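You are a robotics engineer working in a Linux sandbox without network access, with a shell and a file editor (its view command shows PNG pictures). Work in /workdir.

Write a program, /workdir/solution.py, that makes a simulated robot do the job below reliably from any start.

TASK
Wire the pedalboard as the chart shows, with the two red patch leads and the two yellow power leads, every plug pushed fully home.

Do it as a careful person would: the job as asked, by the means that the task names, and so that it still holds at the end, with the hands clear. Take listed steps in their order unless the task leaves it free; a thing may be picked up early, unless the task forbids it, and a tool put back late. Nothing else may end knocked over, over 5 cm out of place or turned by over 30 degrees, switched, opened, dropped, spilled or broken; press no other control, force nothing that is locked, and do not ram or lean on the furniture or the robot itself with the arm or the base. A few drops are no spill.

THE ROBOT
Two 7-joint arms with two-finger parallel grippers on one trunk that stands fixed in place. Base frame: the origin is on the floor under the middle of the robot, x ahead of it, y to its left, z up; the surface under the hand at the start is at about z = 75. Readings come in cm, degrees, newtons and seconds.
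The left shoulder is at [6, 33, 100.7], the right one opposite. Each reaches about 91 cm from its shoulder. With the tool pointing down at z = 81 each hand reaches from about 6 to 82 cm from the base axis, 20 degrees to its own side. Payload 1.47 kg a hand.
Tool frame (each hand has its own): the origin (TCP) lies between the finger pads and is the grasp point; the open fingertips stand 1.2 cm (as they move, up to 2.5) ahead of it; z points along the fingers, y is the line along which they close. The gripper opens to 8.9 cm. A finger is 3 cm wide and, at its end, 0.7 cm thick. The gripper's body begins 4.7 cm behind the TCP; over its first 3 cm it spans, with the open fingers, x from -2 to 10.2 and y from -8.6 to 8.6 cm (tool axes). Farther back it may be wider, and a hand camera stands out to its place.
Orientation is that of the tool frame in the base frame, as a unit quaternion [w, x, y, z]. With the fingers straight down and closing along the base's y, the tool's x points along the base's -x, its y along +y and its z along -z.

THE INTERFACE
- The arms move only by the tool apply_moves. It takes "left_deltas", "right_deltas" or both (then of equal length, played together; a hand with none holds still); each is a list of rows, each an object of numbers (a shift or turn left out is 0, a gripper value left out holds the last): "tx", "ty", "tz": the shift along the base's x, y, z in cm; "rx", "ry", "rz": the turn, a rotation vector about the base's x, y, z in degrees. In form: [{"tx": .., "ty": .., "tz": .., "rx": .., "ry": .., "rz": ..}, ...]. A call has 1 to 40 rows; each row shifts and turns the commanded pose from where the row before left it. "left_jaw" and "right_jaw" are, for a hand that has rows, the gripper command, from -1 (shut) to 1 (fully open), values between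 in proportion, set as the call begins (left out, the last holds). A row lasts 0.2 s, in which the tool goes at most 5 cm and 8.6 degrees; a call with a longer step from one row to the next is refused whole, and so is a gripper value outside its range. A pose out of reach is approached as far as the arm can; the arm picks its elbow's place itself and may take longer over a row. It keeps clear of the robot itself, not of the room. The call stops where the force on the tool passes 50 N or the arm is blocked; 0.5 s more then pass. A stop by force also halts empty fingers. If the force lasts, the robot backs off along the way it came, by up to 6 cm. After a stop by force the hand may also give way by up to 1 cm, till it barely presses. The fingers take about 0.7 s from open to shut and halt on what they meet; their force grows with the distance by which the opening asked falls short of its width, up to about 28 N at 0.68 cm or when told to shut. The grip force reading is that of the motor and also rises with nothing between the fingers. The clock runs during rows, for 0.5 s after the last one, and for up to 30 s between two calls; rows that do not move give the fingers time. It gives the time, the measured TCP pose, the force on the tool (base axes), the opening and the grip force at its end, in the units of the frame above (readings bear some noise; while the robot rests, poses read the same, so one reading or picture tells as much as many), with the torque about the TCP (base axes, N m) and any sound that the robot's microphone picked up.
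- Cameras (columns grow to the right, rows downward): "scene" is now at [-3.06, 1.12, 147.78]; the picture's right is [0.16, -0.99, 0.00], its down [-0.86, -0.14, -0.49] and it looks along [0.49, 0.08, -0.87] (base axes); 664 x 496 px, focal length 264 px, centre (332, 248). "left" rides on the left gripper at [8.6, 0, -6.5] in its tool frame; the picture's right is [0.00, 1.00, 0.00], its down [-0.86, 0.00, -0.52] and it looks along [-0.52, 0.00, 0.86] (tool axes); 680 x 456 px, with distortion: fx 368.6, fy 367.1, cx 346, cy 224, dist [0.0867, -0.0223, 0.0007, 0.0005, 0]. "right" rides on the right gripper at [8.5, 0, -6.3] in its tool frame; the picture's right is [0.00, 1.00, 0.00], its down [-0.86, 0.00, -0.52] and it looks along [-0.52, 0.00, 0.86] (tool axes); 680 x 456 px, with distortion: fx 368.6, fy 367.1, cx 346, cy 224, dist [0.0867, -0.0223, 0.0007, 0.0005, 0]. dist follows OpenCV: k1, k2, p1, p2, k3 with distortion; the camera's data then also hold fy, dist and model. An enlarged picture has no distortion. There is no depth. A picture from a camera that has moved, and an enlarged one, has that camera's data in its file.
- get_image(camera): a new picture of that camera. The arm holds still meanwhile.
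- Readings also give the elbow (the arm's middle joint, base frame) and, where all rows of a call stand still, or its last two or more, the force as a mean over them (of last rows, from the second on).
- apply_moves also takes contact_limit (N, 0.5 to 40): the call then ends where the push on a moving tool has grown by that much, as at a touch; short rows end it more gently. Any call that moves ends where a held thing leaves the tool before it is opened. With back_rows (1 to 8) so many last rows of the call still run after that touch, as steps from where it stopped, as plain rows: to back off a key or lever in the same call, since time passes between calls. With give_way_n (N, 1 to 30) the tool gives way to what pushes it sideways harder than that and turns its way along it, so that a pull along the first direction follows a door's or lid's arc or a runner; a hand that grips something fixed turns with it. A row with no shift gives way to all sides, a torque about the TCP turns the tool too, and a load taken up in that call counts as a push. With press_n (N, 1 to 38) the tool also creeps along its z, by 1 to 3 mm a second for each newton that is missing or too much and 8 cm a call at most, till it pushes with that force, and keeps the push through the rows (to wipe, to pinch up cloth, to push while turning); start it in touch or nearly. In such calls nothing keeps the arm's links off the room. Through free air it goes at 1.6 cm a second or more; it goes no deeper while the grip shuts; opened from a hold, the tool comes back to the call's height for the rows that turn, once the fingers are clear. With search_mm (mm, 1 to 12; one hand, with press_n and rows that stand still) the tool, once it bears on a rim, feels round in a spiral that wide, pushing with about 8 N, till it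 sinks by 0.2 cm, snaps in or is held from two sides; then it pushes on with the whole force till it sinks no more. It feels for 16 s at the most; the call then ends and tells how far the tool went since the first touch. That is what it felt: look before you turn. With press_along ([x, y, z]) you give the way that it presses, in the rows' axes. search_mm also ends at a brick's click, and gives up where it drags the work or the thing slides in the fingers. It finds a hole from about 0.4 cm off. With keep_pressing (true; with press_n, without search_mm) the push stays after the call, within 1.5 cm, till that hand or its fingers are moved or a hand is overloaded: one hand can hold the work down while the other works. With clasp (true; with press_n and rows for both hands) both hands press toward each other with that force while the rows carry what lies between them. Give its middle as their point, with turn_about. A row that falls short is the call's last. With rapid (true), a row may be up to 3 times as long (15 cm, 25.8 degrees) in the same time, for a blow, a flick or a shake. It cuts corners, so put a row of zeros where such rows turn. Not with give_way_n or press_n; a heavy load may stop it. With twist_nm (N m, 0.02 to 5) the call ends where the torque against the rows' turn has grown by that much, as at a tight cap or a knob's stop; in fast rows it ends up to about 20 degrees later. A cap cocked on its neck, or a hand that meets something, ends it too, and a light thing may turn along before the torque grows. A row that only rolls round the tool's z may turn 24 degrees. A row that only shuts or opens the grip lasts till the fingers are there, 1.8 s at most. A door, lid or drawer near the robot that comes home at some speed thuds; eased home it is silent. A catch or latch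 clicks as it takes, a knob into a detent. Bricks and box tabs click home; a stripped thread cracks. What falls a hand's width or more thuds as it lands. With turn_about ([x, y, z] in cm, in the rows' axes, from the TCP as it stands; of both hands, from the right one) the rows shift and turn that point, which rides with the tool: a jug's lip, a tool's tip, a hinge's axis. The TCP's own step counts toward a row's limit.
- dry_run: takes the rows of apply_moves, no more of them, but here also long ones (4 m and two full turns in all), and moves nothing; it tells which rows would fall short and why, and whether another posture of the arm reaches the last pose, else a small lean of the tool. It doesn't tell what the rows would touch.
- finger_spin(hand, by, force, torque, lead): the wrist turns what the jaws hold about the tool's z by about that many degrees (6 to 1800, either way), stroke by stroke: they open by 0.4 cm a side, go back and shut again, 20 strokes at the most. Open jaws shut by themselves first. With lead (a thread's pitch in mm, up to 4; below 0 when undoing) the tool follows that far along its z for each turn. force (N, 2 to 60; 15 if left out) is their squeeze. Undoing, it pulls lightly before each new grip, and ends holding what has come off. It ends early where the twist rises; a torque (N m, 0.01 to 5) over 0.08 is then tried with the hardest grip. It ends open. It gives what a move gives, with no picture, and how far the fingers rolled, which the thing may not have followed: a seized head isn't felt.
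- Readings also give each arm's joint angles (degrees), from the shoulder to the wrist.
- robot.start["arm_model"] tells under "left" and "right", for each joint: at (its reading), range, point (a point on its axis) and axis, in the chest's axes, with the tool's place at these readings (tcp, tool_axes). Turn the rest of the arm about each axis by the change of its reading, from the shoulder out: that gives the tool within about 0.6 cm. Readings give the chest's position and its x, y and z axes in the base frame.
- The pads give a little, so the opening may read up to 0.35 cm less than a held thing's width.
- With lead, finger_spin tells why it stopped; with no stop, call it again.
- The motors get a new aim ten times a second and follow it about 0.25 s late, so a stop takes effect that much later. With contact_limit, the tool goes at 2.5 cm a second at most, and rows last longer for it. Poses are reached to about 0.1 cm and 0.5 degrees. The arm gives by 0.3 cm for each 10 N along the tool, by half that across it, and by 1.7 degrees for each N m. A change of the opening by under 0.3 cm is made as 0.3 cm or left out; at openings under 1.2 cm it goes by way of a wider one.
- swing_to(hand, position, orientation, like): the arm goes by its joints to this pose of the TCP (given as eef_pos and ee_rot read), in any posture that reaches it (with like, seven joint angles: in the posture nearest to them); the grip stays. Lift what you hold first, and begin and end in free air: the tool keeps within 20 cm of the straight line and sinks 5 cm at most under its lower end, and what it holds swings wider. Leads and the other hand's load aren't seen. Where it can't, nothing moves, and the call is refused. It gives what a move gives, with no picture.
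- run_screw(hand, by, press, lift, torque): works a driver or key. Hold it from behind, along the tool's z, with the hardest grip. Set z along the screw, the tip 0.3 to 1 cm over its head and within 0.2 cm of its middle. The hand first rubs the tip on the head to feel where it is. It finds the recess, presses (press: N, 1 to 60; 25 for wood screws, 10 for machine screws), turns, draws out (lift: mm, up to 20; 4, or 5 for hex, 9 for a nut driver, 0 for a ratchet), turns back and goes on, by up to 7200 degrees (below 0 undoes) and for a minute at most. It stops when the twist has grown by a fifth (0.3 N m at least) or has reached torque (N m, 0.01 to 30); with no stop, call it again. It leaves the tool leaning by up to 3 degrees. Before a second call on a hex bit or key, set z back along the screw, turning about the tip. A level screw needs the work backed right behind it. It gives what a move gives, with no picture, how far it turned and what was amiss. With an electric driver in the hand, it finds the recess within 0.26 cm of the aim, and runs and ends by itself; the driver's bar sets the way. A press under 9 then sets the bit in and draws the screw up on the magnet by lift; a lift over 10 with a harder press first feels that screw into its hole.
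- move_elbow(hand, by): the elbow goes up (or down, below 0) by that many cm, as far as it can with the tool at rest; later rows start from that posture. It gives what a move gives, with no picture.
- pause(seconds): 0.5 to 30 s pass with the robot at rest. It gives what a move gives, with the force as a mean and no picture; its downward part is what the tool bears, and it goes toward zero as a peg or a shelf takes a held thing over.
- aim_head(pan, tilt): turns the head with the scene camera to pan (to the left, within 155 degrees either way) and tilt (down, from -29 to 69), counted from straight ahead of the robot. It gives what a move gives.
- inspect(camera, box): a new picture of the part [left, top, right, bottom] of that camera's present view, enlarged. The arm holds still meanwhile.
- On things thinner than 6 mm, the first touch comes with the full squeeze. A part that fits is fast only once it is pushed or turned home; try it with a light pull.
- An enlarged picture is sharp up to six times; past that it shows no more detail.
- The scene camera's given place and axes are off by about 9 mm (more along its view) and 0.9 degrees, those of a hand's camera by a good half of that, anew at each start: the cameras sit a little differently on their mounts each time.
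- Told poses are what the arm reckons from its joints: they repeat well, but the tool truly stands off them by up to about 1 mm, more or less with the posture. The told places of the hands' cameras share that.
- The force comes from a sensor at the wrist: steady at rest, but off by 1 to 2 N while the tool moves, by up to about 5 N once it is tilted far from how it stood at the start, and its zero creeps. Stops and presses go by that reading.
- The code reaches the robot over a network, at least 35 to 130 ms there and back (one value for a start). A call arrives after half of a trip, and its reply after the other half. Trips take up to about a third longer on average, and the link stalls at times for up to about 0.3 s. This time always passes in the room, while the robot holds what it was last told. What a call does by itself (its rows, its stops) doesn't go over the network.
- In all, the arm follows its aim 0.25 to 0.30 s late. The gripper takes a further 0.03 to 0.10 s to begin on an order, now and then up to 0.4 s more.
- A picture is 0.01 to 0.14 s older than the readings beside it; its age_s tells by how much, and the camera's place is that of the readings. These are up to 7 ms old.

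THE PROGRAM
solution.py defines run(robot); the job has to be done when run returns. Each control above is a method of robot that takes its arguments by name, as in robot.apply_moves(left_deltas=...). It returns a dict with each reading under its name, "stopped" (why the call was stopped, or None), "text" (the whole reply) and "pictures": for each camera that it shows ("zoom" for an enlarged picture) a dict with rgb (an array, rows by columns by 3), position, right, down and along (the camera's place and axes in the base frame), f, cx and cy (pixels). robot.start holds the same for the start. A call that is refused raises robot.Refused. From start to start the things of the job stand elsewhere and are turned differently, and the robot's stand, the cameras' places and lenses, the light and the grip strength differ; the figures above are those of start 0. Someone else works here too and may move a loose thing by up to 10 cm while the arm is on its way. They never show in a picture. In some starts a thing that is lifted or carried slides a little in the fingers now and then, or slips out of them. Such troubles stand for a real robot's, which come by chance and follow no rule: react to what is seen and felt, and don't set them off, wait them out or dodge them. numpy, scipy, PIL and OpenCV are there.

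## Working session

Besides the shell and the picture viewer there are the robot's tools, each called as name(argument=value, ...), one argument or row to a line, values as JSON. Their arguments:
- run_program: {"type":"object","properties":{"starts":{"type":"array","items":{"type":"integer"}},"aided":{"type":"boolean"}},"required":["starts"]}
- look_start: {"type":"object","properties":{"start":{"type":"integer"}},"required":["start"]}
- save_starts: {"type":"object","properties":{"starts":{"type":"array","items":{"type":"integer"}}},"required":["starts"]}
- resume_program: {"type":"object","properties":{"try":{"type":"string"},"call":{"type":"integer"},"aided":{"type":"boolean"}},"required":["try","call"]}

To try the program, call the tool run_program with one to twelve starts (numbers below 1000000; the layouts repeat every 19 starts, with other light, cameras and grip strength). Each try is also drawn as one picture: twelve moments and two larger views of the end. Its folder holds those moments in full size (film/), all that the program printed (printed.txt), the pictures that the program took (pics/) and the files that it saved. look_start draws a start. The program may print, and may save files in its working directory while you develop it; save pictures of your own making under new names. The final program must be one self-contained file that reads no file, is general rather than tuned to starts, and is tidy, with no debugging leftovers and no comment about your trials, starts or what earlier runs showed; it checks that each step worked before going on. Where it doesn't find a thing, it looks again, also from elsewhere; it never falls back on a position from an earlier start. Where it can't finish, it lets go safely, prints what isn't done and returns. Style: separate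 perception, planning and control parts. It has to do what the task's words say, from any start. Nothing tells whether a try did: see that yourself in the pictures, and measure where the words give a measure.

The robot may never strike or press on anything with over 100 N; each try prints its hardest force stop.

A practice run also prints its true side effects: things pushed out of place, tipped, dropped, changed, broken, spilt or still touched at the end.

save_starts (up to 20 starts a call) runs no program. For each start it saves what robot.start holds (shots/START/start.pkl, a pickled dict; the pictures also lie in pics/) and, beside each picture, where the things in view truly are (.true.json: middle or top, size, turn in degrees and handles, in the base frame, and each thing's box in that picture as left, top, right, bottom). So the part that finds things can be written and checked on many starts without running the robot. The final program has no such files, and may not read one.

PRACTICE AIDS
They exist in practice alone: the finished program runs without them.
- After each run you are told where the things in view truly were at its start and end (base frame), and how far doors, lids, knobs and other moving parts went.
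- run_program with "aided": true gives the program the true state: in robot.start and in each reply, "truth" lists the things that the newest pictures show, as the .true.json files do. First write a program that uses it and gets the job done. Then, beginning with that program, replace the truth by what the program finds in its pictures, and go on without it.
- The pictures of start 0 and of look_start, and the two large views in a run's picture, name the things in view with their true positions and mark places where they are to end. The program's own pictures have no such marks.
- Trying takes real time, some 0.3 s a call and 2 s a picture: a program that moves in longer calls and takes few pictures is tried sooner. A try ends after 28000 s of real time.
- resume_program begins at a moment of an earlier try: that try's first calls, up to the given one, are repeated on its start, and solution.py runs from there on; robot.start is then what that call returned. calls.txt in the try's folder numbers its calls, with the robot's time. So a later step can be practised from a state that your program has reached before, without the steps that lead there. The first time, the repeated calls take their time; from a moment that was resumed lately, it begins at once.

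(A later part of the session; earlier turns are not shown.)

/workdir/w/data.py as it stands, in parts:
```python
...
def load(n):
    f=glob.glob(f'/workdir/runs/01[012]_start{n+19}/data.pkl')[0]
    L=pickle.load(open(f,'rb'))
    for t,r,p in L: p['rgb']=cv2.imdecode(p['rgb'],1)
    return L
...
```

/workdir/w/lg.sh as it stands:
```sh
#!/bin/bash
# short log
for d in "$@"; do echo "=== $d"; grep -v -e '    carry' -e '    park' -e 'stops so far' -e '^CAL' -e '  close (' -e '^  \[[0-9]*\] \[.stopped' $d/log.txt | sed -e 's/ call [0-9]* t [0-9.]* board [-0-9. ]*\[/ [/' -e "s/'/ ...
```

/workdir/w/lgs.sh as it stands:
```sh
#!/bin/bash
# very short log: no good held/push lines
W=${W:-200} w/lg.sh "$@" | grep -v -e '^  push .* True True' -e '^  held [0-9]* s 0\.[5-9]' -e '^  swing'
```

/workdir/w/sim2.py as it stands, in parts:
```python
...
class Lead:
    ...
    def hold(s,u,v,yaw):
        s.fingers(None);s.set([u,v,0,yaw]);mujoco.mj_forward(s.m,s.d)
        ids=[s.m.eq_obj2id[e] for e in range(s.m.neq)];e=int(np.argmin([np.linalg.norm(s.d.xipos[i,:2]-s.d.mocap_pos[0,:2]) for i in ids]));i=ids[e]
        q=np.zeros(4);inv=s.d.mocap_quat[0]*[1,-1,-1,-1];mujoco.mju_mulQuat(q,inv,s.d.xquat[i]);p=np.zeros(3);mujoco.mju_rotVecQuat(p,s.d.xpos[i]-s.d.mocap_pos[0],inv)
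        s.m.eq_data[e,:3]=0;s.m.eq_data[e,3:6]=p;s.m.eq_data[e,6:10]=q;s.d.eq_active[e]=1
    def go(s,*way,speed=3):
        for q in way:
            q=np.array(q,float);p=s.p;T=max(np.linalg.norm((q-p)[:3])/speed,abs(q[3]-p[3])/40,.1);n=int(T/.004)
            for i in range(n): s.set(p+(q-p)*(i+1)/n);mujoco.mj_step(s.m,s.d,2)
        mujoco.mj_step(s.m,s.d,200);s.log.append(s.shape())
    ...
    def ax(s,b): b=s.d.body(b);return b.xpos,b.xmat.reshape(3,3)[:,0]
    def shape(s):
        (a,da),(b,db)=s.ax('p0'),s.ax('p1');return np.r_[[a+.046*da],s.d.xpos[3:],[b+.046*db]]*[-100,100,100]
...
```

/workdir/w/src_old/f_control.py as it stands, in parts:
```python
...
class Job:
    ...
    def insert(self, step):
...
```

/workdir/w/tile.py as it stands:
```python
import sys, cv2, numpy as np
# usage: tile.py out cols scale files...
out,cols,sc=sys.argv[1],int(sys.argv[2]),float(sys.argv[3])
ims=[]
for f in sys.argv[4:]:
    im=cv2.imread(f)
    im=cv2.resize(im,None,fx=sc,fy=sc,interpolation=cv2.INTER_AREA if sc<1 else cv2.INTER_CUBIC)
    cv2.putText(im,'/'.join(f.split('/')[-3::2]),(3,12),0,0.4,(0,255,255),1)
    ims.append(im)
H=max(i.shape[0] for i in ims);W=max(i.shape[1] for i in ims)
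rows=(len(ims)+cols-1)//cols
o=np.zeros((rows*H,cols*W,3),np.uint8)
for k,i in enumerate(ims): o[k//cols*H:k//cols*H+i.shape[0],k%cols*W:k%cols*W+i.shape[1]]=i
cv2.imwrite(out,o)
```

```bash
cd /workdir; cat > w/h2.py <<'E'
import sys,time; sys.path.insert(0,'w')
from sim2 import *
from multiprocessing import Pool
def far(l,b):
    p,a=l.ax(b);return np.array([-100*p[0],100*p[1],100*p[2],np.degrees(np.arctan2(a[1],a[0]))])
def one(a):
    held,yaw,path,seed=a; rng=np.random.default_rng(seed)
    other='p0' if held=='p1' else 'p1'; u=21 if held=='p1' else 15
    l=Lead(18,-8,90,EI=rng.uniform(2e-4,3.5e-4),mu=rng.uniform(.6,1)); l.hold(u,-6.2,90)
    x=rng.normal(0,3,2)
    l.go([u,-6.2,3,90],[20+x[0],-14+x[1],20,80],[20,-14,38,yaw],speed=rng.uniform(6,10))
    l.go(*[[20,-14+dv,h,yaw] for dv,h in path],speed=2.5); l.go(l.p);l.go(l.p)
    f=far(l,other); return np.r_[f[0]-20,f[1]-l.p[1],f[2],f[3]]
paths={'A':[(0,31),(22,15.5)],'B':[(0,31),(30,15.5)],'C':[(0,31),(10,24),(32,22)],'D':[(0,31),(22,15.5),(36,15.5)],'E':[(0,31),(24,10),(32,10)]}
with Pool(2) as P:
  for name,path in paths.items():
    for held in ('p1','p0'):
      row=[]
      for yaw in (30,60,90,120):
        r=np.array(P.map(one,[(held,yaw,path,s) for s in range(6)]))
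        row.append('%3d: du %5.1f±%.1f dv %5.1f±%.1f a %4d±%2d'%(yaw,r[:,0].mean(),r[:,0].std(),r[:,1].mean(),r[:,1].std(),np.median(r[:,3]),r[:,3].std()))
      print(name,held,' | '.join(row),flush=True)
E
time python3 w/h2.py
```

```text
A p1  30: du   8.9±1.3 dv -24.6±1.2 a  -82± 5 |  60: du   4.5±1.1 dv -27.9±1.4 a  -80± 6 |  90: du  -0.7±0.6 dv -28.2±1.8 a  -78± 5 | 120: du  -7.5±0.4 dv -25.2±2.0 a  -98± 0
A p0  30: du   9.1±1.0 dv -19.6±1.4 a  -81± 2 |  60: du   7.0±0.7 dv -23.7±1.7 a  -80± 1 |  90: du   0.6±0.5 dv -26.7±2.0 a -101± 2 | 120: du  -4.0±0.5 dv -26.5±1.9 a -101± 3
B p1  30: du   8.1±1.1 dv -26.4±0.6 a  -80± 4 |  60: du   3.6±1.0 dv -29.9±0.5 a  -79± 4 |  90: du  -1.7±0.7 dv -31.5±0.4 a  -79± 3 | 120: du  -5.8±0.8 dv -30.8±0.7 a  -85± 5
B p0  30: du   8.6±0.8 dv -26.2±1.7 a  -81± 2 |  60: du   4.8±0.8 dv -30.2±0.9 a  -94± 7 |  90: du   1.5±0.5 dv -31.1±0.4 a -100± 2 | 120: du  -3.1±0.4 dv -29.8±0.5 a  -98± 1
C p1  30: du   7.9±0.7 dv -22.7±0.6 a  -79± 4 |  60: du   3.4±0.8 dv -26.3±0.5 a  -77± 4 |  90: du  -2.0±0.6 dv -28.0±0.4 a  -76± 3 | 120: du  -6.5±0.5 dv -27.8±0.3 a  -81± 2
C p0  30: du   7.6±0.7 dv -23.8±2.6 a  -84± 9 |  60: du   5.1±1.0 dv -27.7±0.4 a  -99± 3 |  90: du   1.8±0.3 dv -27.7±0.4 a -102± 2 | 120: du  -2.9±0.3 dv -26.3±0.5 a -101± 2
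D p1  30: du   7.7±0.9 dv -26.3±0.7 a  -79± 4 |  60: du   3.1±0.9 dv -29.8±0.5 a  -78± 4 |  90: du  -2.2±0.7 dv -31.4±0.4 a  -77± 3 | 120: du  -6.1±0.7 dv -31.2±0.4 a  -83± 2
D p0  30: du   7.1±1.1 dv -27.0±2.4 a  -79± 5 |  60: du   4.3±1.3 dv -30.9±0.5 a  -96± 4 |  90: du   2.0±0.5 dv -31.0±0.5 a -101± 2 | 120: du  -2.6±0.3 dv -29.7±0.5 a -100± 2
E p1  30: du   8.0±1.1 dv -29.3±0.8 a  -82± 4 |  60: du   3.5±1.0 dv -32.6±0.6 a  -81± 3 |  90: du  -1.4±1.0 dv -34.2±0.5 a  -81± 3 | 120: du  -4.8±1.1 dv -33.5±1.0 a  -86± 5
E p0  30: du   8.4±0.8 dv -28.7±1.2 a  -80± 1 |  60: du   4.6±1.0 dv -32.9±1.1 a  -89± 8 |  90: du   1.2±0.7 dv -34.1±0.5 a  -99± 2 | 120: du  -3.1±0.4 dv -32.9±0.6 a  -99± 1
real	4m39.567s
user	9m2.856s
sys	0m0.232s
```

```bash
cd /workdir; R=runs/027_start; python3 w/tile.py w/t.png 2 0.9 ${R}192/sv08.jpg ${R}191/sv02.jpg ${R}191/sv05.jpg ${R}206/sv02.jpg ${R}206/sv07.jpg ${R}193/sv08.jpg; ls -d runs/*_start{21,59,78,97,116,135,154} 2>/dev/null; python3 - <<E
import pickle,cv2,numpy as np
d=pickle.load(open('/workdir/runs/027_start192/sv08.pkl','rb'))
im=cv2.imdecode(d['pics'][0]['rgb'],1)[:,:,::-1]; print(im.shape)
cv2.imwrite('/workdir/w/t2.png',cv2.resize(im[im.shape[0]//2:],None,fx=2,fy=2,interpolation=cv2.INTER_CUBIC))
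E
```

```text
runs/011_start21
runs/015_start59
runs/016_start78
runs/018_start97
runs/020_start116
runs/021_start135
runs/022_start154
(496, 664, 3)
```

View /workdir/w/t.png

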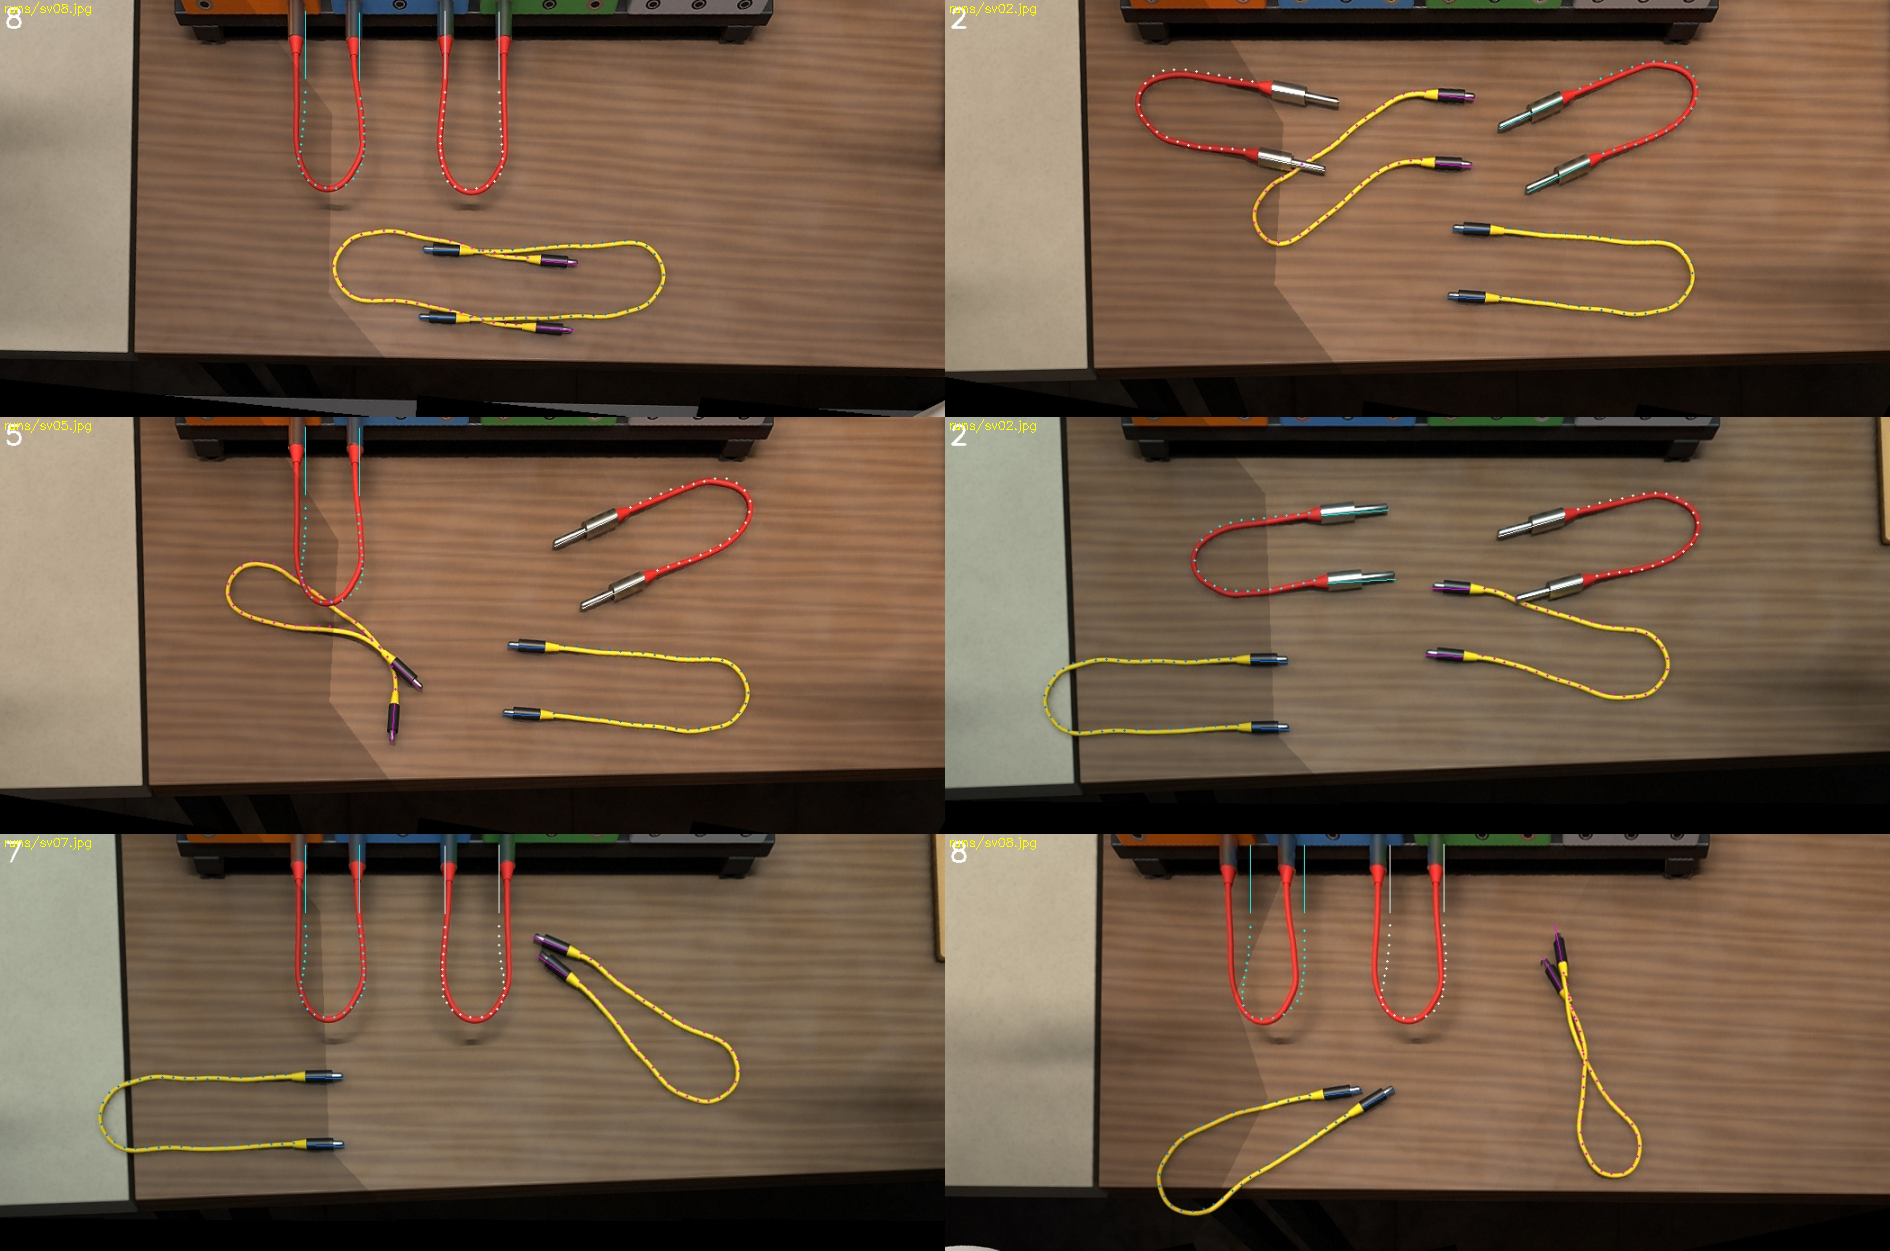

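View /workdir/w/t2.png

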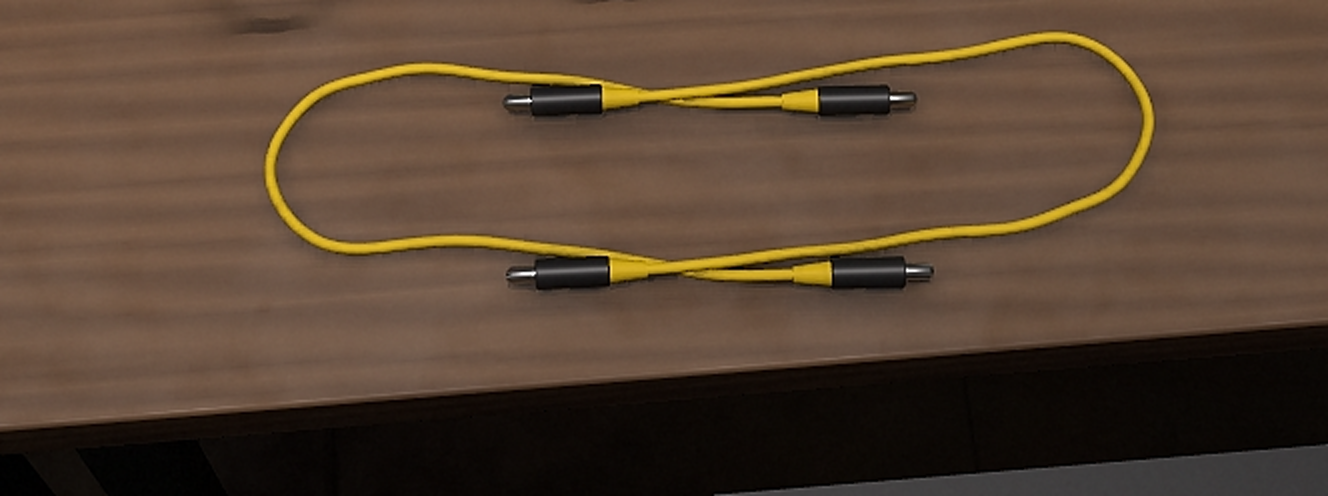

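```bash
cd /workdir; for d in runs/016_start78 runs/018_start97 runs/020_start116 runs/021_start135 runs/022_start154; do W=170 w/lgs.sh $d | grep -v -e '^HANDVIEW' -e 'STEP r' | awk '/R1 R2/{f=1} f||/===/' | head -16; done
```

```text
=== runs/016_start78
SURVEY 5 [R1 R2 y:(24.2,1.5,89)-(18.2,1.1,88), y:(25.0,-5.6,-96)-(19.0,-6.1,-96)]
STEP y cable(17.4,-12.0) -> (12.2,-21.8)   right 97->97 c10.4
  [204] [heard: thud]
SURVEY 6 [R1 R2 y:(17.6,-9.7,117)-(22.0,-8.1,101), y:(25.4,-6.2,-89)-(20.4,-6.6,-99)]
STEP y (25.4,-6.2,-89) -> supply 12V @(22.0,3.0)  right -88->1 c5.8
  push True True n 9 peak 10.1 end(u,v,h) [-1.03 -0.03 -0.06]
SURVEY 7 [R1 R2 y:supply 12V-(17.6,-23.6,-100), y:(17.5,-9.7,116)-(22.2,-9.0,103)]
STEP y supply 12V -> delay DC @(24.0,-26.0)  right 1->1 c13.2
  [251] [heard: pop]
  pull 1.08:-6/1 0.78:-7/0 0.15:0/1 -0.15:-1/1 -0.41:-0/1 -0.69:-1/0 -3.00:-1/0
  push True True n 11 peak 12.1 end(u,v,h) [-0.96 -0.05 -0.02]
SURVEY 8 [R1 R2 y:delay DC-(20.3,-20.5,-99), y:(22.3,-9.0,97)-(17.6,-9.4,93)]
STEP y delay DC -> delay DC @(10.0,-26.0)  right 1->1 c12.2
  [291] [heard: pop]
  pull 1.09:-6/0 0.84:-6/1 0.17:-0/1 -0.05:-0/1 -0.38:-1/1 -0.71:-1/1 -2.96:-1/1
=== runs/018_start97
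SURVEY 6 [R1 R2 y:(24.2,1.4,88)-(18.2,1.1,88), y:(25.0,-5.6,-95)-(19.0,-6.1,-95)]
STEP y cable(17.5,-11.6) -> (13.3,-20.3)   right 99->99 c10.3
SURVEY 7 [R1 R2 y:(21.9,-7.1,-86)-(23.5,-7.4,-85), y:(23.0,-6.1,95)-(24.7,-6.7,98)]
STEP y cable(18.6,3.5) -> (14.8,7.2)   left -112->-112 c11.6
  [230] [heard: thud, thud, thud, thud]
  TROUBLE 235 the fingers shut to 0.0 cm
SURVEY 8 [R1 r:chorus OUT-delay IN]
SURVEY 9 [R1 r:chorus OUT-delay IN]
SURVEY 10 [R1 r:chorus OUT-delay IN]
SURVEY 11 [R1 r:chorus OUT-delay IN]
SURVEY 12 [R1 r:chorus OUT-delay IN]
SURVEY 13 [R1 r:chorus OUT-delay IN]
SURVEY 14 [R1 r:chorus OUT-delay IN]
SURVEY 15 [R1 r:chorus OUT-delay IN]
SURVEY 16 [R1 r:chorus OUT-delay IN]
=== runs/020_start116
SURVEY 5 [R1 R2 y:(24.2,1.5,89)-(18.2,1.1,88), y:(19.1,-6.1,-96)-(25.0,-5.6,-96)]
STEP y (19.1,-6.1,-96)^ left -95/2.4 -> delay DC+supply 12V (10.0,36.0) @(19.1,9.5)  c8.3
SURVEY 6 [R1 R2 y:(14.1,1.9,81)-(17.9,5.2,81), y:(16.0,9.2,-87)]
  far (16.0,9.2,-87) spot (19.1,9.5) hand (10.2,35.9) trail 28.0 []
SURVEY 7 [R1 R2 y:(15.4,19.5,-86)-(16.2,30.0,162), y:(14.1,1.9,82)-(17.4,4.5,72)]
  far (15.4,19.5,-86) spot (14.2,22.1) hand (12.0,50.0) trail 31.2 [right -85/2.4 c0.2, right 94/2.4 c0.0]
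SURVEY 8 [R1 R2 Y1, y:(14.1,1.9,82)-(17.4,4.5,72)]
STEP y (17.4,4.5,72) left 73/2.4 -> chorus DC+supply 9V (12.0,50.0) @(13.4,22.0)  c5.1
SURVEY 9 [R1 R2 Y1]
  far None spot (13.4,22.0) hand (12.1,50.0) None None
SURVEY 10 [R1 R2 Y1]
  far None spot (13.4,22.5) hand (8.0,49.9) None None
SURVEY 11 [R1 R2 Y1]
  far None spot (13.4,22.5) hand (8.0,50.0) None None
SURVEY 12 [R1 R2 Y1]
=== runs/021_start135
SURVEY 6 [R1 R2 y:(24.2,1.5,87)-(18.2,1.1,88), y:(19.2,-6.1,-99)-(25.0,-5.6,-96)]
STEP y (19.2,-6.1,-99)^ left -98/2.4 -> delay DC+supply 12V (10.0,36.0) @(19.1,9.5)  c8.3
SURVEY 7 [R1 R2 y:(13.8,2.2,80)-(20.3,7.7,93), y:(20.7,4.7,-106)]
  far (20.7,4.7,-106) spot (19.1,9.5) hand (9.9,36.1) trail 33.8 [right -105/2.4 c4.0, right 74/2.4 c5.8]
  close None
  TROUBLE 230 the plug isnt where it was seen
SURVEY 8 [R1 R2 y:(17.0,6.0,57)-(13.5,2.6,69), y:(13.7,7.9,-88)]
  far (13.7,7.9,-88) spot (19.1,9.5) hand (9.9,36.1) trail 29.1 [right -87/1.8 c8.3, right 92/1.8 c11.0]
SURVEY 9 [R1 R2 y:(13.5,2.6,71)-(17.0,6.0,57), y:(11.3,8.0,-87)]
  far (11.3,8.0,-87) spot (20.0,12.0) hand (10.3,38.3) trail 30.9 [right -86/2.4 c6.4, right 93/2.4 c9.1]
  TROUBLE 249 stopped in row 11 (right hand): TOUCH
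SURVEY 10 [R1 R2 y:(17.0,6.0,56)-(13.5,2.6,70), y:(9.9,10.4,-71)]
  far (9.9,10.4,-71) spot (20.0,12.0) hand (10.4,38.2) trail 28.4 []
  [258] [heard: thud, stopped in row 6 (left hand): the held thing left the tool
  TROUBLE 258 stopped in row 6 (left hand): the held thing left the tool
=== runs/022_start154
SURVEY 6 [R1 R2 y:(24.1,1.4,89)-(18.2,1.1,89), y:(19.0,-6.1,-96)-(25.0,-5.6,-95)]
STEP y (18.2,1.1,89)^ right 90/2.4 -> delay DC+supply 12V (16.0,-46.0) @(20.2,-18.3) via (18.2,1.7) c9.6
  TROUBLE 225 stopped in row 5 (right hand): the held thing left the tool
  PUTDOWN [right] [0.0]
SURVEY 7 [R1 R2 y:(25.3,-4.7,-103)-(27.0,-5.2,-105), y:(24.3,1.1,98)-(26.2,1.3,88)]
STEP y cable(22.0,-6.6) right 114/1.9 -> delay DC+supply 12V (8.0,-28.0) @(18.1,-11.5) via (22.0,-6.6) c12.4
SURVEY 8 [R1 R2 y:(24.7,-4.9,-109)-(26.9,-5.3,-91), y:(19.5,-7.5,121)]
  far (19.5,-7.5,121) spot (18.1,-11.5) hand (8.1,-28.0) trail 24.0 [left 122/2.4 c2.7, left -57/2.4 c4.0]
  LAYOVER (13.0,-22.0)
SURVEY 9 [R1 R2 y:(24.6,-5.0,-106)-(27.8,-5.1,-96), y:(13.5,-21.5,-82)]
  far (13.5,-21.5,-82) spot (13.0,-22.0) hand (13.0,6.0) trail 28.2 [right -81/2.4 c0.2, right 98/2.4 c4.2]
SURVEY 10 [R1 R2 Y1, y:(24.6,-5.0,-106)-(27.8,-5.1,-95)]
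STEP y (24.6,-5.0,-106) left -105/2.1 -> chorus DC+supply 9V (8.0,26.0) @(22.8,2.2) via (24.6,-5.6) c1.9
SURVEY 11 [R1 R2 Y1]
  far None spot (22.8,2.2) hand (8.0,26.1) None None
```

```bash
cd /workdir; sed -n 246,264p runs/027_start192/calls.txt | cut -c1-220; ls runs/027_start192/film | head -20; ls runs/027_start192/pics | wc -l; sed -n 284,295p runs/027_start202/calls.txt | cut -c1-200
```

```text
246 548.7 s inspect
247 548.8 s inspect
248 549.0 s inspect
249 552.6 s dry_run
250 554.3 s apply_moves
251 559.1 s apply_moves
252 560.2 s apply_moves
253 563.1 s apply_moves
254 564.1 s apply_moves
255 567.6 s apply_moves
256 576.8 s apply_moves
257 578.2 s apply_moves
258 580.5 s apply_moves
259 582.0 s apply_moves
260 585.3 s apply_moves
261 590.3 s apply_moves
262 590.4 s inspect
263 590.5 s inspect
264 590.6 s inspect
00_0s.png
01_20s.png
02_48s.png
03_78s.png
04_105s.png
05_139s.png
06_234s.png
07_307s.png
08_399s.png
09_508s.png
10_636s.png
11_773s.png
220
284 544.9 s apply_moves
285 545.9 s apply_moves
286 548.8 s apply_moves
287 552.2 s apply_moves
288 557.2 s apply_moves
289 558.9 s apply_moves
290 561.1 s apply_moves
291 562.7 s apply_moves
292 565.9 s apply_moves
293 568.9 s apply_moves
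294 568.9 s inspect
295 569.0 s inspect
```

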